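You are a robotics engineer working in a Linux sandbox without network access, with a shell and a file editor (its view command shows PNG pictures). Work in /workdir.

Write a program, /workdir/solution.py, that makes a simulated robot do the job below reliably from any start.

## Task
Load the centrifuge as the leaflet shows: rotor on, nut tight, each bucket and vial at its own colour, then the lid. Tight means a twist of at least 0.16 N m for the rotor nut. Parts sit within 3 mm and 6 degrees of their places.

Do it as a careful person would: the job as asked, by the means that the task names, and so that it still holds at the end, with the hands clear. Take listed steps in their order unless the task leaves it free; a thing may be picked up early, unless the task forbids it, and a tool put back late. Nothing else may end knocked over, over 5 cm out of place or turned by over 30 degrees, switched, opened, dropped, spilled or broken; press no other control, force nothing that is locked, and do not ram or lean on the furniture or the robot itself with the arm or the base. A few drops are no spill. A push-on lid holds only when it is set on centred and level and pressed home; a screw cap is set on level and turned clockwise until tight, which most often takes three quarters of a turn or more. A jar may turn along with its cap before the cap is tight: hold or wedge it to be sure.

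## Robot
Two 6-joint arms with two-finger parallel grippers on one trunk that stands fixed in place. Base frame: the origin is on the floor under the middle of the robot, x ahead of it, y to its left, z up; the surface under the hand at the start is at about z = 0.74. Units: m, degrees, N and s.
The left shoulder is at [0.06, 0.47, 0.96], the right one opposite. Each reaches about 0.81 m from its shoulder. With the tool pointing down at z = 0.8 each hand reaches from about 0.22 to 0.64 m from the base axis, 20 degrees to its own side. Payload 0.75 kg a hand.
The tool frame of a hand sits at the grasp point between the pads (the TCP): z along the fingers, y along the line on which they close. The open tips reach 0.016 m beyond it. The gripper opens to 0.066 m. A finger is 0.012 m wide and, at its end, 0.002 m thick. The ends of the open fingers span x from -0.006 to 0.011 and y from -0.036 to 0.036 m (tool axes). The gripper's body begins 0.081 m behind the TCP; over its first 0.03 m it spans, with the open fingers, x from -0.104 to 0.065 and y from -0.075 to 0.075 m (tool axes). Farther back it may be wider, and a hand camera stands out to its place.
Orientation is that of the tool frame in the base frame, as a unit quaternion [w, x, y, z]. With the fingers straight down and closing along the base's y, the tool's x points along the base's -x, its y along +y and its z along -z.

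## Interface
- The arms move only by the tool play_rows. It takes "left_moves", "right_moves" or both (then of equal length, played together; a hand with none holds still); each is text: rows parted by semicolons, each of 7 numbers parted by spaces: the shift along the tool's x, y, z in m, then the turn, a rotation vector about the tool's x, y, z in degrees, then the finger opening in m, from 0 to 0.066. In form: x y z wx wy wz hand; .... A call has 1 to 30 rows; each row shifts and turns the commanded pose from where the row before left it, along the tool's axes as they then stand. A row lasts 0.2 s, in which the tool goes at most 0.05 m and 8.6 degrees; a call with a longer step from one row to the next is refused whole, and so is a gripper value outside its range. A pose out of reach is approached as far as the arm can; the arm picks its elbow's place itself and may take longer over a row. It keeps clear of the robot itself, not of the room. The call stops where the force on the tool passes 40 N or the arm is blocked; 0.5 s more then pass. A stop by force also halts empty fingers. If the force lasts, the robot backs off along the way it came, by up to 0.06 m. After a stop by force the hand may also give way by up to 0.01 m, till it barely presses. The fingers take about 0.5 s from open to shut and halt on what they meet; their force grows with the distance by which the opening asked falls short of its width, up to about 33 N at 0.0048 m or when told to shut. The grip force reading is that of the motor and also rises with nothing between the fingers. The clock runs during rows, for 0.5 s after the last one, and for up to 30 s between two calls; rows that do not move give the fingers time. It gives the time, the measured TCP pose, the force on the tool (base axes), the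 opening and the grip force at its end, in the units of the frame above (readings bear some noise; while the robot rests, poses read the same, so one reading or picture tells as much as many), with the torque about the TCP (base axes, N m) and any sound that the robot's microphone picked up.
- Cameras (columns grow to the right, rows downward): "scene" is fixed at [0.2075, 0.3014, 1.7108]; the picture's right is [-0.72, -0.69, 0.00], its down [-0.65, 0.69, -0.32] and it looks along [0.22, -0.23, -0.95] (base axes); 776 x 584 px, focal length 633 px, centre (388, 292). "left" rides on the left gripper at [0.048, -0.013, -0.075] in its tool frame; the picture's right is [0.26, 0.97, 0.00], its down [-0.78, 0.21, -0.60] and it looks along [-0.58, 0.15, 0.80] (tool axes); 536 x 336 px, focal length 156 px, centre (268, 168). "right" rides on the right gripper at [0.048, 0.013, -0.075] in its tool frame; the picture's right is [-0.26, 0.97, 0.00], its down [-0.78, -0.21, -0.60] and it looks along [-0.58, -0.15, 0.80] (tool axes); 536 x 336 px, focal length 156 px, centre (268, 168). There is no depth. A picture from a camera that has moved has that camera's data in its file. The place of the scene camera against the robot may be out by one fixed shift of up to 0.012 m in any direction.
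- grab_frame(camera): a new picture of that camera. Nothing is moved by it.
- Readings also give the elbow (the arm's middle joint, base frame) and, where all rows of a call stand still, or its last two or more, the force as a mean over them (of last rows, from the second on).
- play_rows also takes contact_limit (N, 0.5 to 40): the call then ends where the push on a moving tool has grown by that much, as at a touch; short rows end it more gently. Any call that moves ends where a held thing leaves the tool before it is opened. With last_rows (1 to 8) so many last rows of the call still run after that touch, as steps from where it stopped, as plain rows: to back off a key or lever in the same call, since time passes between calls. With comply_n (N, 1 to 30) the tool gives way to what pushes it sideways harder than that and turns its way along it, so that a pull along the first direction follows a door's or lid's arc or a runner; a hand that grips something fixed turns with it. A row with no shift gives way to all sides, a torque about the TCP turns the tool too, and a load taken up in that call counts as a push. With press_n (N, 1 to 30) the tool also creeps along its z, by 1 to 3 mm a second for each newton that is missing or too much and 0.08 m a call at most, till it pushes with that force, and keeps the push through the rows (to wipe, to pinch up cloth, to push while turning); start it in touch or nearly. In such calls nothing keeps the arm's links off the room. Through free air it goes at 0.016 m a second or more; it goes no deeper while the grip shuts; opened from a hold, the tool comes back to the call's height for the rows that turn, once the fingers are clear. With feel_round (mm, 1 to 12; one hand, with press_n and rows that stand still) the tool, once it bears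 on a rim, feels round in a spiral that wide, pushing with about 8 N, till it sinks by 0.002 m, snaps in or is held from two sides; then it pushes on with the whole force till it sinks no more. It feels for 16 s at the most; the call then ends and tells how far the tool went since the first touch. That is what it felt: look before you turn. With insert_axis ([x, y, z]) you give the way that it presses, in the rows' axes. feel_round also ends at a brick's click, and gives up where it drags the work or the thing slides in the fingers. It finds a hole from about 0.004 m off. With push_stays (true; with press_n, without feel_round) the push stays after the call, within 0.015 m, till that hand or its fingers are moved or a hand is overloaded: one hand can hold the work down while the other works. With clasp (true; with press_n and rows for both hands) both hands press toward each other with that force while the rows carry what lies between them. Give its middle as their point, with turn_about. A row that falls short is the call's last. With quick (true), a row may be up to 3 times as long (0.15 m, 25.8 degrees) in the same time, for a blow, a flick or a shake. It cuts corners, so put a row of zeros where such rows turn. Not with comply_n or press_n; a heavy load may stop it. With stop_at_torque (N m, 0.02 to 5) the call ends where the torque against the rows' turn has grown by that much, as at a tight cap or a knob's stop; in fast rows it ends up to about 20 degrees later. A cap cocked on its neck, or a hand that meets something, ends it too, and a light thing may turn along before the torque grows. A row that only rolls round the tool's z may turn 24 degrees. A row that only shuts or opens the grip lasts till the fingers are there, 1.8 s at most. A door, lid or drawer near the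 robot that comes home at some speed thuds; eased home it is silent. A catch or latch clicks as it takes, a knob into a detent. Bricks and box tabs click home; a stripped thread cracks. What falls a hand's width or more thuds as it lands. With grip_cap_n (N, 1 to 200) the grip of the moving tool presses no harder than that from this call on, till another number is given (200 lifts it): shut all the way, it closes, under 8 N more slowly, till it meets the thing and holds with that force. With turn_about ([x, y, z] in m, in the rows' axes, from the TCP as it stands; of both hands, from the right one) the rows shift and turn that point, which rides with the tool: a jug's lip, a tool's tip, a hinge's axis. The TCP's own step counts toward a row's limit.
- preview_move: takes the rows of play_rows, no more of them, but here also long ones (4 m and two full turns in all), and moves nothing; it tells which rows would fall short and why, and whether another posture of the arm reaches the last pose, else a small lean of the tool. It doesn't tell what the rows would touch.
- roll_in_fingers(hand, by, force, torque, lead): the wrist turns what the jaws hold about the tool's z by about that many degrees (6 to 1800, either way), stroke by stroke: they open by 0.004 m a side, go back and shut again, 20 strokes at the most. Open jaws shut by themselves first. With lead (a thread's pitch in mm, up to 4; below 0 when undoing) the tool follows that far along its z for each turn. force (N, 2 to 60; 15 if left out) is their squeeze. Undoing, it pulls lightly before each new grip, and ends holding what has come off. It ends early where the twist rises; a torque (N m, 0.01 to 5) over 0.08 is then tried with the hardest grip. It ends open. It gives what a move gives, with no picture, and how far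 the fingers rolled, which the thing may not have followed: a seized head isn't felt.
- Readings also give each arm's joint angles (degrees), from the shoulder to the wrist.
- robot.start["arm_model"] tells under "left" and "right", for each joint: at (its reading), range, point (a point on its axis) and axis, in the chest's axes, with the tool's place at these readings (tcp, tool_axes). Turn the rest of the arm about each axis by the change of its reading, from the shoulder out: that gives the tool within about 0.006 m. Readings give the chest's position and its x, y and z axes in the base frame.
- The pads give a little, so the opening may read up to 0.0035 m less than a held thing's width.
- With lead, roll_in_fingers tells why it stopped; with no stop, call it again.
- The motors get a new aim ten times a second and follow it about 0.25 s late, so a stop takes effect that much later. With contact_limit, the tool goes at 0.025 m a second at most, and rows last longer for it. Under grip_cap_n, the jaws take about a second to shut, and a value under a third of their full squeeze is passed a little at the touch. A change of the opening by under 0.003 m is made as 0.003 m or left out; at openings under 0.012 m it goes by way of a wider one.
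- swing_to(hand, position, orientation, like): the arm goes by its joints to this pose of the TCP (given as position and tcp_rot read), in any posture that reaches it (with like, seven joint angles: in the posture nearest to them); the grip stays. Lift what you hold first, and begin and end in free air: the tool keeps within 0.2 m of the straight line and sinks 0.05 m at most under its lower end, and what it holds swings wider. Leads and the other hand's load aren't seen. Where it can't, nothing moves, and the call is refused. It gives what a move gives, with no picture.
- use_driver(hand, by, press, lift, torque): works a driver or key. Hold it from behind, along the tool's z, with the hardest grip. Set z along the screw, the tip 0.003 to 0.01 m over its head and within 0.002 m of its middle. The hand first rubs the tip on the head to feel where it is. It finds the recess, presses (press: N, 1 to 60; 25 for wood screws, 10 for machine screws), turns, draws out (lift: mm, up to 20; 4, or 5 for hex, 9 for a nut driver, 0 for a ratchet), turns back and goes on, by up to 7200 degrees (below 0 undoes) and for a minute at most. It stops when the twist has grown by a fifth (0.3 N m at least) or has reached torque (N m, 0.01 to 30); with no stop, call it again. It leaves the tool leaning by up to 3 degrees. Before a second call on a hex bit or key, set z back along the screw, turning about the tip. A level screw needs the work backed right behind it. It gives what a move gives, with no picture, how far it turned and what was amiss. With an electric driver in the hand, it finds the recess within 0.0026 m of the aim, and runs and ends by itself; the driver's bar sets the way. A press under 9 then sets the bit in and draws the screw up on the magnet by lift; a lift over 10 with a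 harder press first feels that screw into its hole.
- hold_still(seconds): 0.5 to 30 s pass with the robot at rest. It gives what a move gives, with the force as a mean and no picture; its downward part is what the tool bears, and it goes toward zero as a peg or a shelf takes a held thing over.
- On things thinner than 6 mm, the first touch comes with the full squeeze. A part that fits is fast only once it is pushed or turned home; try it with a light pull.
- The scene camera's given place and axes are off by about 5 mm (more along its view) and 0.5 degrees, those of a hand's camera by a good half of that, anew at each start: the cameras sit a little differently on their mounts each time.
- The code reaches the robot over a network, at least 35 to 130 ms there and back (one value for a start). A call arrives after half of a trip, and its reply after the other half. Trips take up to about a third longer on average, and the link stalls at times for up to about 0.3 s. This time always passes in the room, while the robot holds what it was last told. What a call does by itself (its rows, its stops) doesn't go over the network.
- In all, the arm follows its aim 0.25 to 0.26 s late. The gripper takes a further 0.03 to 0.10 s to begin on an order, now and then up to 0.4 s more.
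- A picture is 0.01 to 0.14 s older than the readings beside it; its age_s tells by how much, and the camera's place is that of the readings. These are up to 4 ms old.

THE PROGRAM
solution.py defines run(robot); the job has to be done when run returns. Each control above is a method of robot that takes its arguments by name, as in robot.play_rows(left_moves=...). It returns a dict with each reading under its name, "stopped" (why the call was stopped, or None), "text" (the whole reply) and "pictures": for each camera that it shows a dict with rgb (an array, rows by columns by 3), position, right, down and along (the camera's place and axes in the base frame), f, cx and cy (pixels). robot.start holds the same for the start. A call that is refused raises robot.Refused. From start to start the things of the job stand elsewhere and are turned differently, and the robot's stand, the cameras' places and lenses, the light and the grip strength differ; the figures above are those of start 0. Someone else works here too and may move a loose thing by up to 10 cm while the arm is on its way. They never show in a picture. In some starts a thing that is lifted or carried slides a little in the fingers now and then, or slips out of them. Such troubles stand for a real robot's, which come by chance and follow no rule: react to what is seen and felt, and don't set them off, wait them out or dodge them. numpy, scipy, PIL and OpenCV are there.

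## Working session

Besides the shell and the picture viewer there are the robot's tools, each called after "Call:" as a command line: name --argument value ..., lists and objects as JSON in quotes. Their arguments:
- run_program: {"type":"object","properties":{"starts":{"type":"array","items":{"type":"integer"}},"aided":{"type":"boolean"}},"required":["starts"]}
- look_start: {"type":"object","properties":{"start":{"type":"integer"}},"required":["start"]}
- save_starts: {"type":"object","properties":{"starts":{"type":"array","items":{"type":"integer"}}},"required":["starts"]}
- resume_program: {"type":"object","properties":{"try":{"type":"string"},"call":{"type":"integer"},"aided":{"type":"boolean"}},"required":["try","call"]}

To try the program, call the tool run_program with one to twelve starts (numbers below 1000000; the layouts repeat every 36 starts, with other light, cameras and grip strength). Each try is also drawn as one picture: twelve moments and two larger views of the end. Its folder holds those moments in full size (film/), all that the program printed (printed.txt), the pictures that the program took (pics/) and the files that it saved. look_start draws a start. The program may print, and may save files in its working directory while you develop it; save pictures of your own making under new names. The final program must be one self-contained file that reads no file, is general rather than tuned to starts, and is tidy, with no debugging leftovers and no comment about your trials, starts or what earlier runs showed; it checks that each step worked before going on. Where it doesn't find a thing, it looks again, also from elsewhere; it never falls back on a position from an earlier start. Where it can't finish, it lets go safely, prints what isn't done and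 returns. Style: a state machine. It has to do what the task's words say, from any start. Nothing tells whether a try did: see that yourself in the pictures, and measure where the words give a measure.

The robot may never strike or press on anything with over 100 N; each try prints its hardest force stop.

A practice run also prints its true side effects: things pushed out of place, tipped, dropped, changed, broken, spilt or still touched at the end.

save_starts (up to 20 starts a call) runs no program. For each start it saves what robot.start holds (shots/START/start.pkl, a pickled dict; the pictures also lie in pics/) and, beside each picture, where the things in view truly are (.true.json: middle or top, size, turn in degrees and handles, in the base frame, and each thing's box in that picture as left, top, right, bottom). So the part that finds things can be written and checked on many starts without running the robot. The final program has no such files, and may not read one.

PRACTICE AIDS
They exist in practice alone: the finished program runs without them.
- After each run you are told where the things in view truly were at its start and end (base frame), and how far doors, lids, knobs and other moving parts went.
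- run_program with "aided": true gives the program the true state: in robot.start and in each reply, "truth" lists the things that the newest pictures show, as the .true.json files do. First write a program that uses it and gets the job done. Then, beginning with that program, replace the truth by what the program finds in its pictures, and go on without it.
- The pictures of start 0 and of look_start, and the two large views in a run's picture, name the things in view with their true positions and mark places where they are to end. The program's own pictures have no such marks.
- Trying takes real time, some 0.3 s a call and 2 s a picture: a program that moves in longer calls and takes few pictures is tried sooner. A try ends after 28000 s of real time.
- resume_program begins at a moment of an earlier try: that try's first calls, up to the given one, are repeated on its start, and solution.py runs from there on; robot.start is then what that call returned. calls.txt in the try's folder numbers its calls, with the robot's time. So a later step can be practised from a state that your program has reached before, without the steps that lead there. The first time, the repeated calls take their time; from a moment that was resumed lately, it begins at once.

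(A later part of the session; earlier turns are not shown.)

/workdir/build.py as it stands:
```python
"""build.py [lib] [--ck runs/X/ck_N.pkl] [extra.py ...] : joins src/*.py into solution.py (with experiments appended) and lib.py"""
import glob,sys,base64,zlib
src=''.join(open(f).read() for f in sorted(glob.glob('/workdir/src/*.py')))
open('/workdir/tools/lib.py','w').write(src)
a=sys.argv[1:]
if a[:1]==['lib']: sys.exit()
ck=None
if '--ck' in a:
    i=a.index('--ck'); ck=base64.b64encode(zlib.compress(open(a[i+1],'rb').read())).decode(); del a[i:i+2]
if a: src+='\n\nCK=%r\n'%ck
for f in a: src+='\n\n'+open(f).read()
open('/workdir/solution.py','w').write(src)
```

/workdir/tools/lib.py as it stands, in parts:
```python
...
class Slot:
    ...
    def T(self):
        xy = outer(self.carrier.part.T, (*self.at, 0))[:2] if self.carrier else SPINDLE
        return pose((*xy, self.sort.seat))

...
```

```bash
cd /workdir && cat src/50_arm.py; grep -n "def plan_stroke" -A40 src/60_plan.py
```

```text
# ---------------------------------------------------------------- the arms

UPPER_ARM, FOREARM, HAND = np.hypot(.06, .3), .3, .2
ELBOW_OFFSET = np.arctan2(.06, .3)
JOINT_RANGE = np.array([(-170, 170), (-100, 68), (14, 172), (-168, 168), (8, 122), (-168, 168)]) * DEG
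WIDEST = .066
PAD = np.array([.0027, 0, .0095])

# Sections of a finger: z, lowest and highest x, nearest and farthest y from its gripping face.
FINGER = np.array([(.0155, -.0021, .0074, 0, .0027), (-.03, -.0185, .017, .0045, .0216),
                   (-.038, -.0213, .0265, .0053, .028), (-.048, -.025, .0305, .0063, .028),
                   (-.06, -.025, .025, .0063, .028), (-.08, -.017, .023, .0063, .04)])
GRIPPER_BOXES = (((-.016, .023), (-.076, .076), (-.103, -.08)), ((.045, .067), (-.024, .024), (-.094, -.069)),
                 ((-.106, -.052), (-.025, .025), (-.14, -.1)), ((-.032, .03), (-.035, .035), (-.21, -.11)))


def finger_points(sections, opening, side):
    return np.array([(x, side * (y + opening / 2), z) for z, x0, x1, y0, y1 in sections
                     for x, y in itertools.product((x0, (x0 + x1) / 2, x1), (y0, y1))])


def gripper_points(opening):
    """Points on the gripper in the tool's frame, and the gap that each should keep from things."""
    levels = np.array([.0155, .008, 0, -.009, -.019, -.03, -.038, -.048, -.06, -.07])
    sections = np.transpose([np.interp(-levels, -FINGER[:, 0], column) for column in FINGER.T])
    groups = [finger_points(sections, opening, side) for side in (-1, 1)]
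    for box in GRIPPER_BOXES:
        groups.append(list(itertools.product(*(np.linspace(a, b, int((b - a) / .03) + 2) for a, b in box))))
    points = np.vstack(groups)
    return points, np.interp(-points[:, 2], (-.0155, .03, .09), (0, .003, .007))


class Fingers(Body):
    faint, sample_pixels = 6.0, 2.0

    def __init__(self, T, opening):
        super().__init__(T)
        self.opening = opening
        self.solids = [Hull(finger_points(sections, opening, side), .0008)
                       for side in (-1, 1) for sections in (FINGER[:2], FINGER[1:])]
        self.solids.append(Box((-.03, .023), (-.076, .076), (-.103, -.06)))

    def edges(self, eye):
        front, back, heel = (.0074, 0, .0155), (-.0021, 0, .0155), (-.02, .0049, -.0345)
        rows = []
        for a, b in ((front, back), (back, heel), ((.0074, .0027, .0155), (.0126, .0131, -.0095))):
            for side in (-1, 1):
                ends = (np.array([a, b, (0, .003, 0)]) + [0, self.opening / 2, 0]) * [1, side, 1]
                rows.append(line(*ends[:2], unit(ends[2] - ends[:2].mean(0)), DARK, .001))
        return np.vstack(rows)


def forward(q):
    """The tool's pose and the elbow's place, from the shoulder."""
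    fore = rz(q[0]) @ ry(q[1] + q[2])
    elbow = (rz(q[0]) @ ry(q[1] + ELBOW_OFFSET))[:, 2] * UPPER_ARM
    R = fore @ rz(q[3]) @ ry(q[4]) @ rz(q[5])
    return pose(elbow + fore[:, 2] * FOREARM + R[:, 2] * HAND, R), elbow


def backward(T):
    """Joint angles for one or many tool poses from the shoulder, and how far out the wrist is."""
    R = T[..., :3, :3]
    wrist = T[..., :3, 3] - R[..., 2] * HAND
    d = norm(wrist)
    turn, lean = np.arctan2(wrist[..., 1], wrist[..., 0]), np.arctan2(norm(wrist[..., :2]), wrist[..., 2])
    a = np.arccos(np.clip((UPPER_ARM ** 2 + d * d - FOREARM ** 2) / (2 * UPPER_ARM * d), -1, 1))
    b = np.arccos(np.clip((FOREARM ** 2 + d * d - UPPER_ARM ** 2) / (2 * FOREARM * d), -1, 1))
    c, s, cf, sf = np.cos(turn), np.sin(turn), np.cos(lean + b), np.sin(lean + b)
    M = np.stack([np.stack(axis, -1) for axis in ((c * cf, s * cf, -sf), (-s, c, 0 * c), (c * sf, s * sf, cf))], -2) @ R
    return np.stack([turn, lean - a - ELBOW_OFFSET, a + b + ELBOW_OFFSET, np.arctan2(M[..., 1, 2], M[..., 0, 2]),
                     np.arccos(np.clip(M[..., 2, 2], -1, 1)), np.arctan2(M[..., 2, 1], -M[..., 2, 0])], -1), d


def quaternion_matrix(q):
    q = unit(np.array(q, float))
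    return rot(unit(q[1:]) * 2 * np.arctan2(norm(q[1:]), q[0]))


def matrix_quaternion(R):
    v = rotvec(R)
    return [np.cos(norm(v) / 2), *(unit(v) * np.sin(norm(v) / 2))]


class Setback(Exception):
    """A step did not work as it should have."""


class TorqueReached(Setback):
    """A turn ended at the torque that it was given as its limit."""


class Arm:
    """One arm: its commands, its readings, and a running estimate of how they differ from the truth."""
    OFFSETS, SAG, BASE, DRIFT = slice(0, 6), slice(6, 9), slice(9, 15), slice(15, 21)
    DRIFT_COV = variances([.002] * 3, [.5 * DEG] * 3)
    # For each joint: its finest step, the scatter of its stops, and how fast its bias changes on the way.
    FINE = np.array([.03, .1, .12, .1, .08, .15]) * DEG
    SCATTER = np.array([.04, .2, .3, .22, .25, .2]) * DEG
    WANDER = np.array([.12, 1, 1, .9, .8, .6]) * DEG

    def __init__(self, robot, side):
        self.robot, self.side = robot, side
        self.sign = 1 if side == "left" else -1
        self.shoulder = pose(np.add(robot.start["chest position"], (.06, .47 * self.sign, 0)))
        self.mount = pose((.048, -.013 * self.sign, -.075),
                          rz(-14.84 * DEG * self.sign) @ ry(-36.62 * DEG) @ rz(90 * DEG))
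        self.base = pose()
        self.errors, self.cov = np.zeros(21), None
        self.doubt()
        self.friction = np.c_[np.zeros(6), np.ones(6)]
        self.friction_cov = np.array([variances(3 * scatter, .35) for scatter in self.SCATTER])
        self.q, self.shunned = None, []
        self.read(robot.start)
        self.start_afresh()
        self.grip = WIDEST

    # Readings and the true pose

    def doubt(self):
        """Trust the errors learned so far no more than a first guess."""
        self.cov = variances(np.array([.7, 1, 1.5, 2, 2, 3]) * DEG, [2 * DEG] * 3,
                             (.012, .012, .007), [.5 * DEG] * 3, [0] * 6)
        self.cov[self.DRIFT, self.DRIFT] = self.DRIFT_COV

    def read(self, reply):
        side = self.side
        self.reading = pose(reply[side + "_position"], quaternion_matrix(reply[side + "_tcp_rot"]))
        self.opening = reply[side + "_opening"]
        q = np.array(reply[side + "_joint angles"])[[0, 1, 3, 4, 5, 6]] * DEG
        q *= np.where([1, 0, 0, 1, 0, 1], -self.sign, 1)
        # The joint readings are coarser than the tool's position: refine them by it.
        T = forward(q)[0]
        J = np.transpose([gap(T, forward(q + 1e-6 * e)[0])[:3] / 1e-6 for e in np.eye(6)])
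        q += np.linalg.lstsq(J, inner(self.shoulder, self.reading[:3, 3]) - T[:3, 3], rcond=.05)[0]
        if self.q is not None:
            keep = np.ones(21)
            keep[self.DRIFT] = np.exp(-norm((q - self.q) * [1, 1, .6, .5, .5, .4]) / 1.5 - .003)
            self.errors *= keep
            self.cov *= np.outer(keep, keep)
            self.cov[self.DRIFT, self.DRIFT] += (1 - keep[-1] ** 2) * self.DRIFT_COV
        self.q = q

    def bend(self, q, errors):
        """True joint angles less their readings."""
        T, elbow = forward(q)
        out = rz(q[0])[:, 0]
        wrist = T[:3, 3] - T[:3, 2] * HAND
        hand = wrist + .5 * HAND * T[:3, 2]
        loads = np.array([hand @ out - .5, (hand - elbow) @ out - .3, (hand - wrist) @ out * np.cos(q[3])])
        bend = errors[self.OFFSETS].copy()
        bend[[1, 2, 4]] += errors[self.SAG] * loads / .5
        return bend

    def root(self, errors):
        return nudged(self.base @ self.shoulder, errors[self.BASE])

    def tool_at(self, q, errors):
        return nudged(self.root(errors) @ forward(q + self.bend(q, errors))[0], errors[self.DRIFT])

    @property
    def tool(self):
        """The best estimate of the tool's true pose."""
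        return self.tool_at(self.q, self.errors)

    def postures(self, T):
        """True joint angles and the wrist's distance from the shoulder, for one or many tool poses."""
        return backward(inverse(self.root(self.errors)) @ T)

    def joints_for(self, T):
        """What the joints read when the tool is truly at T."""
        true = self.postures(nudged(T, -self.errors[self.DRIFT]))[0]
        return true - self.bend(true - self.bend(true, self.errors), self.errors)

    # Seeing

    def picture(self, bodies):
        view = View(self.robot.grab_frame(camera=self.side)["pictures"][self.side])
        view.T = self.tool @ self.mount
        view.blockers = [Fingers(self.tool, self.opening), *bodies]
        return view

    def calibrate_mount(self):
        """Find how the camera sits on the gripper, from the fingers in its picture."""
        view = self.picture([])
        view.T, view.blockers = self.mount, []
        fit = align(view, [Fingers(pose(), self.opening)], variances([.003] * 3, [.003] * 3))
        if fit.hits[0] > .5 * fit.samples[0]:
            self.mount = view.T

    def camera_uncertainty(self):
        camera = self.tool @ self.mount
        H = np.transpose([gap(camera, self.tool_at(self.q, self.errors + 1e-6 * e) @ self.mount) / 1e-6
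                          for e in np.eye(21)])
        return H, H @ self.cov @ H.T + variances([.0003] * 3, [.1 * DEG] * 3)

    def learn(self, view, fit):
        """Take in where a picture was found to be taken from."""
        H, prior = self.camera_uncertainty()
        gain = self.cov @ H.T @ np.linalg.inv(prior)
        self.errors += gain @ fit.step[:6]
        self.cov -= gain @ (prior - fit.cov[:6, :6]) @ gain.T
        self.errors[self.DRIFT] += gap(self.tool, view.T @ inverse(self.mount)) * .7

    # Moving

    def friction_terms(self, q):
        """How each joint's reading less its aim depends on its bias and on its slack."""
        widths = np.array([.14, .25 + 1.1 * norm(forward(q)[0][:2, 3]), .45, .12, .15, .1]) * DEG
        return np.c_[np.ones(6), -self.lead * widths]

    def play(self, aims, grip=None, **options):
        """Command a run of joint aims, one a row or more if they lie far apart."""
        self.grip = self.grip if grip is None else grip
        rows = []
        for aim in aims:
            target = forward(aim)[0]
            step = gap(self.command, target)
            start, n = self.command, int(max(norm(step[:3]) / .045, norm(step[3:]) / (8.5 * DEG))) + 1
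            for k in range(1, n + 1):
                before, self.command = self.command, nudged(start, step * k / n)
                row = inverse(before) @ self.command
                rows.append(" ".join(f"{x:.6f}" for x in (*row[:3, 3], *rotvec(row[:3, :3]) / DEG, self.grip)))
        for first in range(0, len(rows), 30):
            reply = self.robot.play_rows(**{self.side + "_moves": "; ".join(rows[first:first + 30])}, **options)
            self.read(reply)
            if reply["stopped"]:
                self.start_afresh()
                tight = "stop_at_torque" in options and "torque" in reply["stopped"]
                raise (TorqueReached if tight else Setback)(f"the {self.side} arm was {reply['stopped']}")
            if any("out of reach" in key for key in reply):
                meant = self.command
                self.command = forward(self.q - (self.friction_terms(self.q) * self.friction).sum(1))[0]
                if norm(gap(meant, self.command) * [1, 1, 1, .1, .1, .1]) > .008:
                    raise Setback(f"the {self.side} arm could not reach its aim")

    def start_afresh(self):
        """After a stop or a swing the command is the measured pose."""
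        self.command, self.lead = inverse(self.shoulder) @ self.reading, np.zeros(6)
        self.friction_cov[:, 0, 0] += (4 * self.SCATTER) ** 2

    def follow(self, path, grip=None, free=True, **options):
        """Bring the joint readings along a path, leading each joint by its slack in the way it has to go."""
        before, aims, way = self.q, [], abs(path[-1] - self.q).max()
        for q in path:
            self.lead = np.clip(self.lead + (q - before) / self.FINE, -1, 1)
            terms = self.friction_terms(q)
            aims.append(q - (terms * self.friction).sum(1))
            aims[-1][2] = max(aims[-1][2], ELBOW_OFFSET + 9 * DEG)
            before = q
        self.play(aims, grip, **options)
        self.friction_cov[:, 0, 0] += (self.WANDER * (min(way, .6) + .08)) ** 2
        if free:
            spread = np.einsum("jab,jb->ja", self.friction_cov, terms)
            gain = spread / ((spread * terms).sum(1) + (self.SCATTER * (1 + 2 * min(way, .5))) ** 2)[:, None]
            self.friction += gain * (self.q - backward(self.command)[0] - (terms * self.friction).sum(1))[:, None]
            self.friction[:, 1] = np.clip(self.friction[:, 1], .2, 2.2)
            self.friction_cov -= gain[:, :, None] * spread[:, None]

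    def straight(self, start, end, pace):
        """The joint readings that take the tool straight from one true pose to another."""
        step = gap(start, end)
        n = int(max(norm(step[:3]) / pace, norm(step[3:]) / (7.7 * DEG))) + 1
        return [self.joints_for(nudged(start, step * k / n)) for k in range(1, n + 1)]

    def move(self, *poses, pace=.01, grip=None, free=True, **options):
        """Go straight through true tool poses; free says that the tool ends touching nothing."""
        path = [q for start, end in zip((self.tool, *poses), poses) for q in self.straight(start, end, pace)]
        self.follow(path + path[-1:], grip, free, **options)

    def settle(self, T, tolerance):
        """Correct the tool's place a few times over, sideways before downward, till it is near enough to T."""
        for k in range(4):
            off = gap(T, self.tool)[:3]
            if off[2] > .006 and norm(off[:2]) > .002:
                self.move(shifted(T, EZ * off[2]), pace=.006)
            if norm(off) > tolerance * (1 + k // 2):
                self.move(T, pace=.006)

    def hop(self, up, over, goal, grip=None):
        """Go straight up to one true tool pose, by the joints over to the next, and straight down to the goal."""
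        first, last = self.joints_for(up), self.joints_for(over)
        n = int(max(norm(gap(up, over)[:3]) / .03, abs(last - first).max() / (7 * DEG))) + 1
        across = list(np.linspace(first, last, n + 1)[1:])
        legs = self.straight(self.tool, up, .025), across, self.straight(over, goal, .025)
        self.follow([q for leg in legs for q in leg + leg[-1:]], grip)

        self.play([backward(self.command)[0]] * 2, opening)

    def swing(self, T):
        """Go to a pose in the robot's own frame by the robot's own way."""
        position, orientation = list(T[:3, 3]), matrix_quaternion(T[:3, :3])
        self.read(self.robot.swing_to(hand=self.side, position=position, orientation=orientation))
        self.start_afresh()
159:def plan_stroke(arms, nut, bodies):
160-    """The arm, the hold to begin with and the clockwise angle that turn the nut farthest at one go."""
161-    costs = hold_costs(arms, nut, pose((*SPINDLE, nut.seat)), bodies, (.004,), .03)[0][:, ON_HEAD]
162-    best = (-np.inf, None, None, 0)
163-    for (arm, lean, first), count in itertools.product(np.argwhere(costs < 12), range(3, 13)):
164-        worth = count - abs(LEANS[lean]) * 5 - 3 * costs[arm, lean, (first - np.arange(count + 1)) % 36].max()
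165-        if worth > best[0]:
166-            best = worth, arms[arm], holds_on(nut)[lean, first], HEADINGS[count]
167-    return best[1:]
```

```bash
cd /workdir && sed -n 60,258p runs/044_start772/calls.txt | awk '{printf "%s:%s%s ",$1,$2,substr($4,1,1)}'; echo; cat tools/sum.py | head -40; cat exp/nut.py; ls runs | awk -F_ '{print $1}' | uniq -c | tr '\n' ' '
```

```text
60:98.3g 61:109.1p 62:109.2g 63:118.8p 64:118.8g 65:120.5p 66:120.5g 67:121.5p 68:122.5p 69:123.6p 70:123.7g 71:125.7p 72:125.8g 73:130.2p 74:130.2g 75:131.7p 76:131.7g 77:133.4p 78:133.4g 79:134.7p 80:136.7p 81:136.7g 82:139.7p 83:139.7g 84:148.6p 85:148.6g 86:150.3p 87:150.3g 88:151.3p 89:152.3p 90:153.4p 91:153.5g 92:155.5p 93:155.6g 94:159.6p 95:159.6g 96:161.2p 97:161.2g 98:162.5p 99:163.7p 100:163.7g 101:165.2p 102:165.3g 103:166.4p 104:166.4g 105:167.7p 106:169.6p 107:169.7g 108:173.9p 109:173.9g 110:175.0p 111:176.6p 112:177.7p 113:181.3p 114:182.4p 115:186.0p 116:186.0g 117:187.3p 118:191.7p 119:192.8p 120:196.6p 121:196.6g 122:197.9p 123:202.2p 124:203.4p 125:206.9p 126:207.0g 127:208.3p 128:211.8p 129:213.0p 130:216.5p 131:216.6g 132:217.8p 133:221.4p 134:222.5p 135:226.1p 136:226.1g 137:227.4p 138:231.4p 139:232.3p 140:235.9p 141:235.9g 142:237.2p 143:240.8p 144:241.8p 145:245.3p 146:245.4g 147:246.6p 148:250.3p 149:251.4p 150:255.2p 151:255.2g 152:256.5p 153:261.2p 154:262.4p 155:265.9p 156:266.0g 157:267.3p 158:271.6p 159:272.6p 160:276.3p 161:276.4g 162:277.6p 163:281.2p 164:282.4p 165:286.1p 166:286.1g 167:287.4p 168:291.0p 169:292.1p 170:295.7p 171:295.7g 172:297.0p 173:300.6p 174:301.7p 175:305.5p 176:305.5g 177:306.8p 178:311.2p 179:312.1p 180:315.9p 181:315.9g 182:317.2p 183:321.9p 184:322.9p 185:326.6p 186:326.7g 187:328.0p 188:332.3p 189:333.5p 190:337.2p 191:337.3g 192:338.6p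 193:342.9p 194:344.1p 195:347.8p 196:347.9g 197:349.1p 198:353.9p 199:355.0p 200:358.7p 201:358.7g 202:360.0p 203:363.9p 204:365.1p 205:368.9p 206:368.9g 207:370.1p 208:373.7p 209:374.9p 210:378.4p 211:378.4g 212:379.7p 213:383.7p 214:384.8p 215:388.4p 216:388.4g 217:389.7p 218:392.3p 219:393.4p 220:395.2p 221:395.2g 222:396.3p 223:397.4p 224:403.4p 225:405.4p 226:408.9p 227:409.0g 228:410.1p 229:411.0p 230:412.2p 231:418.1p 232:420.1p 233:423.7p 234:423.7g 235:425.0p 236:431.4p 237:433.4p 238:436.9p 239:437.0g 240:438.3p 241:439.3p 242:440.4p 243:441.4p 244:441.4g 245:442.7p 246:448.3p 247:450.2p 248:453.8p 249:453.9g 250:455.1p 251:462.3p 252:464.1p 253:467.7p 254:469.6p 255:474.3p 256:476.1s 257:477.8s 258:477.9g 
import sys,re
for run in sys.argv[1:]:
    L=open(f'/workdir/runs/{run}/trace.txt').read().split('\n'); print('#',run); cur=''; st=''
    for i,l in enumerate(L):
        m=re.match(r' *(\d+) == (\w+) t(\d+) ?(.*)',l)
        if m:
            st=m[2]
            if st in('approach','tighten','survey','finish','put_aside'):
                if cur: print(cur)
                cur='%s %s'%(m[1],m[4].split('[')[0]+(' t'+m[4].split(' t')[1].split()[0] if m[4] and ' t0' not in m[4] else '') if st=='approach' else st.upper())
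        elif ' plan ' in l: w=l.split(); cur+=' %s%s/%s%s'%(w[2][0].upper(),w[4],w[6],'' if w[-1]=='True' else ' STAGE')
        elif 'SETBACK' in l: cur+=' !!%s:%s'%(l.split()[0],l.split('SETBACK')[1][:70])
        elif 'END' in l or 'CUT' in l or 'Error' in l: print(cur); cur=l[:40]
        elif ' held ' in l:
            if 'SLID' in l: cur+=' slid'+re.sub(r' +',' ',re.search(r'SLID(\[.*?\]\[.*?\])',l)[1])
            if st=='insert' and 'off[' in l:
                o=[float(x) for x in re.search(r'off\[(.*?)\]',l)[1].split()]
                if 'STAB' in L[i-2]: cur+=' (%.1f %.1f %.0f)'%tuple(o)
        elif 'stock' in l and not l.endswith('[] + []') and int(l.split()[0])>3: cur+=' '+re.sub(r' +',' ',l.split('stock')[1]).replace("'",'').replace('.','')[:150]
        elif 'look2' in l: cur+=' look2'
        elif '!!' in l and 'stopped' not in l: cur+=' '+l.split('!!')[1][:80]
        elif '!!' in l and st=='tighten': cur+=' stop@'+l.split()[0]
    print(cur)
def nut_yaw(side):
    r=REC.grab_frame(camera=side)
    return [round(t['yaw']) for t in r.get('truth',[]) if t['name']=='rotor nut'][0]
@around(Job,'stroke')
def _(o,j,arm,hold,arc,tq):
    b=o(j,arm,hold,arc,tq)
    if b or tq>.2: builtins.print('stroke',tq,b,nut_yaw(arm.side),end='; ')
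    return b
@around(Job,'tighten')
def _(o,j):
    o(j)
    cell,nut=j.cell,j.nut.part
    arm,hold,arc=plan_stroke(cell.arms,nut,cell.obstacles(nut)); op=nut.width+.009
    tool=lambda angle: pose((*SPINDLE, nut.T[2, 3]), rz(-angle*DEG)) @ hold
    def grip(a0):
        arm.move(shifted(tool(a0),EZ*.025),grip=op); cell.look(arm); arm.settle(tool(a0),.0015); arm.set_grip(0)
    grip(70); arm.move(*map(tool,range(65,10,-5)),free=False); arm.set_grip(op); builtins.print('\nundone',nut_yaw(arm.side))
    grip(0)
    for a in [10,20,*range(24,101,4)]:
        arm.move(tool(a),free=False)
        axis=arm.torque+np.cross(arm.tool[:3,3]-np.array([*SPINDLE,nut.T[2,3]+.01]),arm.base[:3,:3]@arm.force)
        builtins.print('%d: %.2f %.2f %d'%(a,arm.torque[2],axis[2],nut_yaw(arm.side)),end='; ')
    arm.set_grip(op)
    j.setbacks.append('x')
    return None
      1 003       2 004       1 005       1 006       1 007       1 008       1 009       2 010       1 011       1 012       1 013       1 014       2 015       1 016      12 017      10 018       2 019       2 020       2 021       1 022       4 023       1 024       8 025      12 026      12 027      12 028      12 029      12 030      12 031      12 032      12 033       1 034       1 035       1 036       1 037       1 038      12 039      12 040       1 041       8 042      12 043      12 044 
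```

```bash
cd /workdir && cat > solution.py <<'EOF'
import numpy as np
from scipy.spatial.transform import Rotation as Rot
np.set_printoptions(precision=2, suppress=True, linewidth=200)
def run(robot):
    r=robot.start
    print(r['text'][:1500])
    def R(r): q=r['left_tcp_rot']; return Rot.from_quat([*q[1:],q[0]]).as_matrix()
    def yaw():
        g=robot.grab_frame(camera='left')
        return [(t['yaw'],np.array(t.get('middle',t.get('top')))*1000) for t in g.get('truth',[]) if t['name'] in('rotor nut',)]
    R0=R(r); print(R0, yaw())
    ax=R0.T@[0,0,-1]
    for k in range(22):
        w=ax*5
        r=robot.play_rows(left_moves='0 0 0 %f %f %f 0'%tuple(w),turn_about=[.0027,0,.0095])
        print(k,'turn %.1f'%(-np.degrees(Rot.from_matrix(R(r)@R0.T).as_rotvec()[2])),r['left_ft_torque'],r['left_ft_force'],r['left_opening'],r['left_finger_force'],r['stopped'],yaw())
EOF
```

```text
(no output)
```

Call:
resume_program --try "044_start772" --call 250 --aided true

```text
start 772: the program crashed; ended at 455 s after 1 calls; force stops 0; side effects: cf nut is still touched; picture: runs/045_start772/film.png
truly, at the start (base frame, m): white centrifuge middle [0.523, 0.109, 0.814], turned -85.0 degrees; rotor middle [0.629, -0.109, 0.762], turned 120.0 degrees; red bucket middle [0.485, -0.055, 0.773], turned 95.0 degrees; red vial middle [0.426, 0.249, 0.78], turned 95.0 degrees; red bucket middle [0.41, -0.196, 0.773], turned 154.0 degrees; red vial middle [0.349, 0.227, 0.78], turned 53.0 degrees; blue bucket middle [0.491, -0.15, 0.773], turned 70.0 degrees; blue vial middle [0.339, 0.284, 0.78], turned 1.0 degrees; blue bucket middle [0.361, -0.053, 0.773], turned 47.0 degrees; blue vial middle [0.422, 0.301, 0.78], turned 95.0 degrees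; centrifuge lid middle [0.585, 0.344, 0.778], turned -164.0 degrees; rotor nut middle [0.367, 0.394, 0.758], turned 149.0 degrees; green kit board middle [0.501, 0.107, 0.758], turned -85.0 degrees; sample label middle [0.586, -0.285, 0.815], turned -90.0 degrees
truly, at the end (base frame, m): white centrifuge middle [0.523, 0.109, 0.814], turned -85.0 degrees; rotor middle [0.536, 0.11, 0.854], turned 95.0 degrees; red bucket middle [0.485, -0.055, 0.773], turned 95.0 degrees; red vial middle [0.426, 0.249, 0.78], turned 95.0 degrees; red bucket middle [0.41, -0.196, 0.773], turned 154.0 degrees; blue bucket middle [0.491, -0.15, 0.773], turned 70.0 degrees; blue bucket middle [0.361, -0.053, 0.773], turned 47.0 degrees; blue vial middle [0.422, 0.301, 0.78], turned 95.0 degrees; centrifuge lid middle [0.585, 0.344, 0.778], turned -164.0 degrees; rotor nut middle [0.536, 0.11, 0.874], turned 139.0 degrees; green kit board middle [0.501, 0.107, 0.758], turned -85.0 degrees; brown mailer left front ear middle [0.368, -0.455, 0.741], turned to -0.0 degrees (shut 90.0, open 0.0); brown mailer front wall middle [0.367, -0.59, 0.741], turned to 0.0 degrees (shut 90.0, open 0.0); brown mailer left outer wall middle [0.465, -0.45, 0.741], turned to 0.0 degrees (shut 90.0, open 0.0); centrifuge leaflet middle [0.888, 0.109, 0.873], turned -89.0 degrees; brown mailer left wall top middle [0.465, -0.415, 0.741], turned to 0.0 degrees (shut 90.0, open 0.0)
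truly, parts that move: brown mailer left front ear turns from 90 (shut) to 0 (open) degrees: -0 at the start, -0 to -0 on the way, -0 at the end; brown mailer front wall turns from 90 (shut) to 0 (open) degrees: 0 at the start, 0 to 0 on the way, 0 at the end; brown mailer left outer wall turns from 90 (shut) to 0 (open) degrees: 0 at the start, 0 to 0 on the way, 0 at the end; brown mailer left wall top turns from 90 (shut) to 0 (open) degrees: 0 at the start, 0 to 0 on the way, 0 at the end; brown mailer left inner wall turns from 90 (shut) to 0 (open) degrees: 0 at the start, 0 to 0 on the way, 0 at the end
time: 455.1
left_position: [0.537, 0.1159, 0.8862]
left_tcp_rot: [0.179, -0.157, 0.971, 0.025]
left_ft_force: [-10.3, 10.5, -0.6]
left_mean force: [-10.25, 9.99, -0.38]
left_ft_torque: [-0.29, -0.08, -0.06]
left_opening: 0.0241
left_finger_force: 33.2
left_joint angles: [42.5, 46.6, 0.0, 52.9, -18.9, 70.5, 65.7]
left_elbow: [0.2512, 0.295, 1.123]
right_position: [0.314, -0.4637, 1.0568]
right_tcp_rot: [0.032, 0.012, 0.999, 0.009]
right_ft_force: [-0.9, 0.2, 0.6]
right_mean force: [0.32, 0.34, -0.14]
right_ft_torque: [0.0, -0.04, 0.03]
right_opening: 0.0388
right_finger_force: 0.1
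right_joint angles: [0.6, -22.2, 0.0, 113.0, 1.0, 85.7, 1.9]
right_elbow: [0.0021, -0.4711, 1.26]
left joints allow a turn about the tool's z of: [240.0, -110.0]
chest position: [0.0, 0.0001, 0.9601]
chest axes: [[1.0, 0.0, 0.0], [0.0, 1.0, 0.0], [0.0, 0.0, 1.0]]
Traceback (most recent call last):
  File "solution.py", line 11, in run
    R0=R(r); print(R0, yaw())
                       ~~~^^
  File "solution.py", line 10, in yaw
    return [(t['yaw'],np.array(t.get('middle',t.get('top')))*1000) for t in g.get('truth',[]) if t['name'] in('rotor nut',)]
                      ~~~~~~~~~~~~~~~~~~~~~~~~~~~~~~~~~~~~~~^~~~~
TypeError: unsupported operand type(s) for *: 'NoneType' and 'int'
```

```bash
cd /workdir && sed -i "s/return \[(t\['yaw'\],np.array(t.get('middle',t.get('top')))\*1000) for/return [round(t['yaw'],1) for/; s/print(r\['text'\]\[:1500\])/pass/" solution.py && grep -n "def yaw" -A3 solution.py
```

```text
8:    def yaw():
9-        g=robot.grab_frame(camera='left')
10-        return [round(t['yaw'],1) for t in g.get('truth',[]) if t['name'] in('rotor nut',)]
11-    R0=R(r); print(R0, yaw())
```

Call:
resume_program --try "044_start772" --call 250 --aided true

```text
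start 772: the program ran to its end; ended at 473 s after 45 calls; force stops 0; side effects: cf nut is still touched; picture: runs/046_start772/film.png
truly, at the start (base frame, m): white centrifuge middle [0.523, 0.109, 0.814], turned -85.0 degrees; rotor middle [0.629, -0.109, 0.762], turned 120.0 degrees; red bucket middle [0.485, -0.055, 0.773], turned 95.0 degrees; red vial middle [0.426, 0.249, 0.78], turned 95.0 degrees; red bucket middle [0.41, -0.196, 0.773], turned 154.0 degrees; red vial middle [0.349, 0.227, 0.78], turned 53.0 degrees; blue bucket middle [0.491, -0.15, 0.773], turned 70.0 degrees; blue vial middle [0.339, 0.284, 0.78], turned 1.0 degrees; blue bucket middle [0.361, -0.053, 0.773], turned 47.0 degrees; blue vial middle [0.422, 0.301, 0.78], turned 95.0 degrees; centrifuge lid middle [0.585, 0.344, 0.778], turned -164.0 degrees; rotor nut middle [0.367, 0.394, 0.758], turned 149.0 degrees; green kit board middle [0.501, 0.107, 0.758], turned -85.0 degrees; sample label middle [0.586, -0.285, 0.815], turned -90.0 degrees
truly, at the end (base frame, m): white centrifuge middle [0.523, 0.109, 0.814], turned -85.0 degrees; rotor middle [0.536, 0.11, 0.854], turned 95.0 degrees; red bucket middle [0.485, -0.055, 0.773], turned 95.0 degrees; red vial middle [0.426, 0.249, 0.78], turned 95.0 degrees; red bucket middle [0.41, -0.196, 0.773], turned 154.0 degrees; red vial middle [0.349, 0.227, 0.78], turned 53.0 degrees; blue bucket middle [0.491, -0.15, 0.773], turned 70.0 degrees; blue vial middle [0.339, 0.284, 0.78], turned 1.0 degrees; blue bucket middle [0.361, -0.053, 0.773], turned 47.0 degrees; blue vial middle [0.422, 0.301, 0.78], turned 95.0 degrees; centrifuge lid middle [0.585, 0.344, 0.778], turned -164.0 degrees; rotor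 nut middle [0.536, 0.11, 0.874], turned 139.0 degrees; green kit board middle [0.501, 0.107, 0.758], turned -85.0 degrees; brown mailer left front ear middle [0.368, -0.455, 0.741], turned to -0.0 degrees (shut 90.0, open 0.0); brown mailer front wall middle [0.367, -0.59, 0.741], turned to 0.0 degrees (shut 90.0, open 0.0); brown mailer left outer wall middle [0.465, -0.45, 0.741], turned to 0.0 degrees (shut 90.0, open 0.0)
truly, parts that move: brown mailer left front ear turns from 90 (shut) to 0 (open) degrees: -0 at the start, -0 to -0 on the way, -0 at the end; brown mailer front wall turns from 90 (shut) to 0 (open) degrees: 0 at the start, 0 to 0 on the way, 0 at the end; brown mailer left outer wall turns from 90 (shut) to 0 (open) degrees: 0 at the start, 0 to 0 on the way, 0 at the end; brown mailer left wall top turns from 90 (shut) to 0 (open) degrees: 0 at the start, 0 to 0 on the way, 0 at the end
[[-0.89 -0.31  0.34]
 [-0.3   0.95  0.1 ]
 [-0.36 -0.01 -0.93]] [139.0]
0 turn 2.4 [0.13, 0.24, 0.45] [5.4, -6.2, 7.0] 0.0241 32.8 None [139.0]
1 turn 8.4 [0.2, 0.14, 0.28] [7.4, -7.6, 6.4] 0.0245 33.2 None [139.0]
2 turn 13.7 [0.23, 0.15, 0.19] [9.9, -7.7, 6.8] 0.0245 33.2 None [139.0]
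3 turn 18.9 [0.26, 0.12, 0.19] [9.8, -7.8, 4.2] 0.0241 33.0 None [139.0]
4 turn 23.6 [0.18, 0.09, 0.25] [8.7, -7.9, 4.4] 0.0241 33.1 None [139.0]
5 turn 28.1 [0.04, 0.12, 0.3] [10.3, -9.0, 4.6] 0.0241 32.6 None [139.0]
6 turn 33.5 [0.23, 0.12, 0.23] [9.8, -9.3, 4.2] 0.0241 33.3 None [139.0]
7 turn 38.5 [0.08, 0.17, 0.21] [10.7, -7.9, 2.6] 0.0241 33.0 None [139.0]
8 turn 43.5 [0.01, -0.08, 0.21] [2.8, -3.1, 1.1] 0.0241 33.1 None [139.0]
9 turn 47.8 [0.1, 0.21, 0.37] [10.5, -8.1, 4.3] 0.0241 33.4 None [139.0]
10 turn 53.1 [0.11, 0.2, 0.24] [8.8, -7.0, 4.2] 0.0245 33.0 None [139.0]
11 turn 58.5 [-0.16, -0.25, 0.17] [-0.6, -0.8, -0.1] 0.0245 33.8 None [139.0]
12 turn 63.9 [-0.21, -0.17, 0.06] [-5.8, 2.7, -0.5] 0.0245 32.9 None [139.0]
13 turn 68.7 [-0.11, -0.11, 0.21] [-5.1, 2.4, 0.5] 0.0241 33.3 None [139.0]
14 turn 73.0 [-0.15, -0.17, 0.31] [-10.5, 5.2, -0.3] 0.0241 32.8 None [139.0]
15 turn 78.0 [-0.17, -0.14, 0.3] [-12.1, 6.7, -0.5] 0.0241 33.2 None [139.0]
16 turn 83.5 [-0.16, -0.09, 0.25] [-11.5, 6.5, -0.2] 0.0241 33.2 None [139.0]
17 turn 88.3 [-0.14, -0.12, 0.28] [-11.7, 7.2, 0.1] 0.0241 32.9 None [139.0]
18 turn 92.7 [-0.16, -0.11, 0.33] [-12.5, 6.8, 0.4] 0.0241 33.7 None [139.0]
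19 turn 97.8 [0.03, 0.23, 0.26] [-6.5, 3.8, 0.7] 0.0245 32.7 None [139.0]
20 turn 103.2 [-0.06, -0.08, 0.26] [-13.9, 8.2, 0.0] 0.0245 32.9 None [139.0]
21 turn 108.9 [-0.04, -0.06, 0.17] [-12.8, 7.0, 0.6] 0.0245 32.8 None [139.0]
```

```bash
cd /workdir && cat > solution.py <<'EOF'
import numpy as np
from scipy.spatial.transform import Rotation as Rot
np.set_printoptions(precision=2, suppress=True, linewidth=200)
def run(robot):
    r=robot.start
    def R(r): q=r['left_tcp_rot']; return Rot.from_quat([*q[1:],q[0]]).as_matrix()
    def yaw():
        g=robot.grab_frame(camera='left')
        return [round(t['yaw'],1) for t in g.get('truth',[]) if t['name'] in('rotor nut',)]
    R0=R(r); ax=R0.T@[0,0,-1]; P=[.0027,0,.0095]
    def rows(step,n,g,**k): return robot.play_rows(left_moves='; '.join(['0 0 0 %f %f %f %f'%(*(ax*step),g)]*n),turn_about=P,**k)
    def about(r): return r['left_ft_torque'][2]+np.cross(-R(r)@P,r['left_ft_force'])[2]
    def sweep(g,tag,n=20,step=5):
        T=[about(rows(step,1,g)) for k in range(n)]; print(tag,np.array(T),'mean %.3f median %.3f'%(np.mean(T[1:]),np.median(T[1:])),yaw())
    def grip(g): rows(0,3,g)
    sweep(0,'grip')
    grip(.04); rows(-5,20,.04); sweep(.04,'open')
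    grip(0); sweep(0,'undo',14,-5); grip(.04); rows(-5,6,.04); grip(0)
    for k in range(25):
        r=rows(4,1,0); print('%.2f %s'%(about(r),yaw()[0]),end='; ')
EOF
```

```text
(no output)
```

Call:
resume_program --try "044_start772" --call 250 --aided true

```text
start 772: the program ran to its end; ended at 530 s after 113 calls; force stops 0; side effects: cf nut is still touched; picture: runs/047_start772/film.png
truly, at the start (base frame, m): white centrifuge middle [0.523, 0.109, 0.814], turned -85.0 degrees; rotor middle [0.629, -0.109, 0.762], turned 120.0 degrees; red bucket middle [0.485, -0.055, 0.773], turned 95.0 degrees; red vial middle [0.426, 0.249, 0.78], turned 95.0 degrees; red bucket middle [0.41, -0.196, 0.773], turned 154.0 degrees; red vial middle [0.349, 0.227, 0.78], turned 53.0 degrees; blue bucket middle [0.491, -0.15, 0.773], turned 70.0 degrees; blue vial middle [0.339, 0.284, 0.78], turned 1.0 degrees; blue bucket middle [0.361, -0.053, 0.773], turned 47.0 degrees; blue vial middle [0.422, 0.301, 0.78], turned 95.0 degrees; centrifuge lid middle [0.585, 0.344, 0.778], turned -164.0 degrees; rotor nut middle [0.367, 0.394, 0.758], turned 149.0 degrees; green kit board middle [0.501, 0.107, 0.758], turned -85.0 degrees; sample label middle [0.586, -0.285, 0.815], turned -90.0 degrees
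truly, at the end (base frame, m): white centrifuge middle [0.523, 0.109, 0.814], turned -85.0 degrees; rotor middle [0.536, 0.11, 0.854], turned 95.0 degrees; red bucket middle [0.485, -0.055, 0.773], turned 95.0 degrees; red vial middle [0.426, 0.249, 0.78], turned 95.0 degrees; red bucket middle [0.41, -0.196, 0.773], turned 154.0 degrees; red vial middle [0.349, 0.227, 0.78], turned 53.0 degrees; blue bucket middle [0.491, -0.15, 0.773], turned 70.0 degrees; blue vial middle [0.339, 0.284, 0.78], turned 1.0 degrees; blue bucket middle [0.361, -0.053, 0.773], turned 47.0 degrees; blue vial middle [0.422, 0.301, 0.78], turned 95.0 degrees; centrifuge lid middle [0.585, 0.344, 0.778], turned -164.0 degrees; rotor nut middle [0.536, 0.11, 0.874], turned 139.0 degrees; green kit board middle [0.501, 0.107, 0.758], turned -85.0 degrees; brown mailer left front ear middle [0.368, -0.455, 0.741], turned to -0.0 degrees (shut 90.0, open 0.0); brown mailer front wall middle [0.367, -0.59, 0.741], turned to 0.0 degrees (shut 90.0, open 0.0); brown mailer left outer wall middle [0.465, -0.45, 0.741], turned to 0.0 degrees (shut 90.0, open 0.0)
truly, parts that move: brown mailer left front ear turns from 90 (shut) to 0 (open) degrees: -0 at the start, -0 to -0 on the way, -0 at the end; brown mailer front wall turns from 90 (shut) to 0 (open) degrees: 0 at the start, 0 to 0 on the way, 0 at the end; brown mailer left outer wall turns from 90 (shut) to 0 (open) degrees: 0 at the start, 0 to 0 on the way, 0 at the end; brown mailer left wall top turns from 90 (shut) to 0 (open) degrees: 0 at the start, 0 to 0 on the way, 0 at the end
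grip [0.44 0.33 0.19 0.18 0.25 0.27 0.27 0.15 0.21 0.29 0.25 0.21 0.13 0.16 0.3  0.32 0.26 0.29 0.34 0.34] mean 0.249 median 0.259 [139.0]
open [ 0.07  0.08  0.06  0.05  0.03  0.02 -0.03  0.08  0.02  0.01 -0.    0.01  0.06  0.04  0.06  0.06  0.05  0.02  0.1  -0.06] mean 0.035 median 0.042 [139.0]
undo [-0.16 -0.2  -0.26 -0.3  -0.23 -0.31 -0.36 -0.33 -0.28 -0.2  -0.17 -0.08  0.01 -0.08] mean -0.216 median -0.235 [175.0]
0.07 171.0; 0.11 168.0; 0.13 164.0; 0.18 160.0; 0.18 157.0; 0.25 155.0; 0.23 154.0; 0.29 152.0; 0.29 149.0; 0.32 146.0; 0.34 144.0; 0.34 141.0; 0.35 139.0; 0.27 139.0; 0.18 139.0; 0.11 139.0; 0.17 139.0; 0.26 139.0; 0.31 139.0; 0.31 139.0; 0.28 139.0; 0.25 139.0; 0.38 139.0; 0.45 139.0; 0.40 139.0;
```

```bash
cd /workdir && python build.py && cmp solution.py solution_043.py && for s in 775 771 779; do echo $s; ls runs/044_start$s/pics | grep 'scene.png' | tr '\n' ' '; echo; done; ls runs/044_start775/pics | grep png | awk -F_ '$1<=90' | tr '\n' ' '; echo; sed -n 20,70p runs/044_start775/calls.txt | awk '{printf "%s:%s%s ",$1,$2,substr($4,1,1)}'
```

```text
775
000_scene.png 003_scene.png 055_scene.png 066_scene.png 079_scene.png 269_scene.png 
771
000_scene.png 003_scene.png 240_scene.png 357_scene.png 538_scene.png 
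779
000_scene.png 003_scene.png 578_scene.png 
000_left.png 000_right.png 000_scene.png 003_scene.png 004_left.png 006_right.png 008_left.png 011_left.png 015_right.png 018_right.png 020_right.png 023_right.png 025_right.png 027_right.png 030_right.png 033_right.png 035_right.png 038_right.png 041_right.png 043_right.png 047_right.png 055_scene.png 058_right.png 066_scene.png 070_right.png 079_scene.png 083_left.png 086_left.png 088_left.png 090_left.png 
20:41.5g 21:42.8p 22:42.9g 23:45.0p 24:45.0g 25:50.1p 26:50.2g 27:52.0p 28:52.0g 29:53.5p 30:54.6p 31:54.7g 32:56.3p 33:56.4g 34:58.4p 35:58.4g 36:59.8p 37:61.6p 38:61.7g 39:70.2p 40:72.3p 41:76.8p 42:78.5s 43:80.4s 44:80.5g 45:88.5p 46:88.6g 47:96.7p 48:98.9p 49:103.1p 50:104.9s 51:105.8s 52:105.8g 53:114.6p 54:116.2p 55:116.2g 56:124.3p 57:126.5p 58:133.2p 59:135.2p 60:137.0s 61:138.8s 62:138.9g 63:147.3p 64:148.5p 65:148.6g 66:159.1p 67:159.2g 68:165.4p 69:165.5g 70:167.1p 
```

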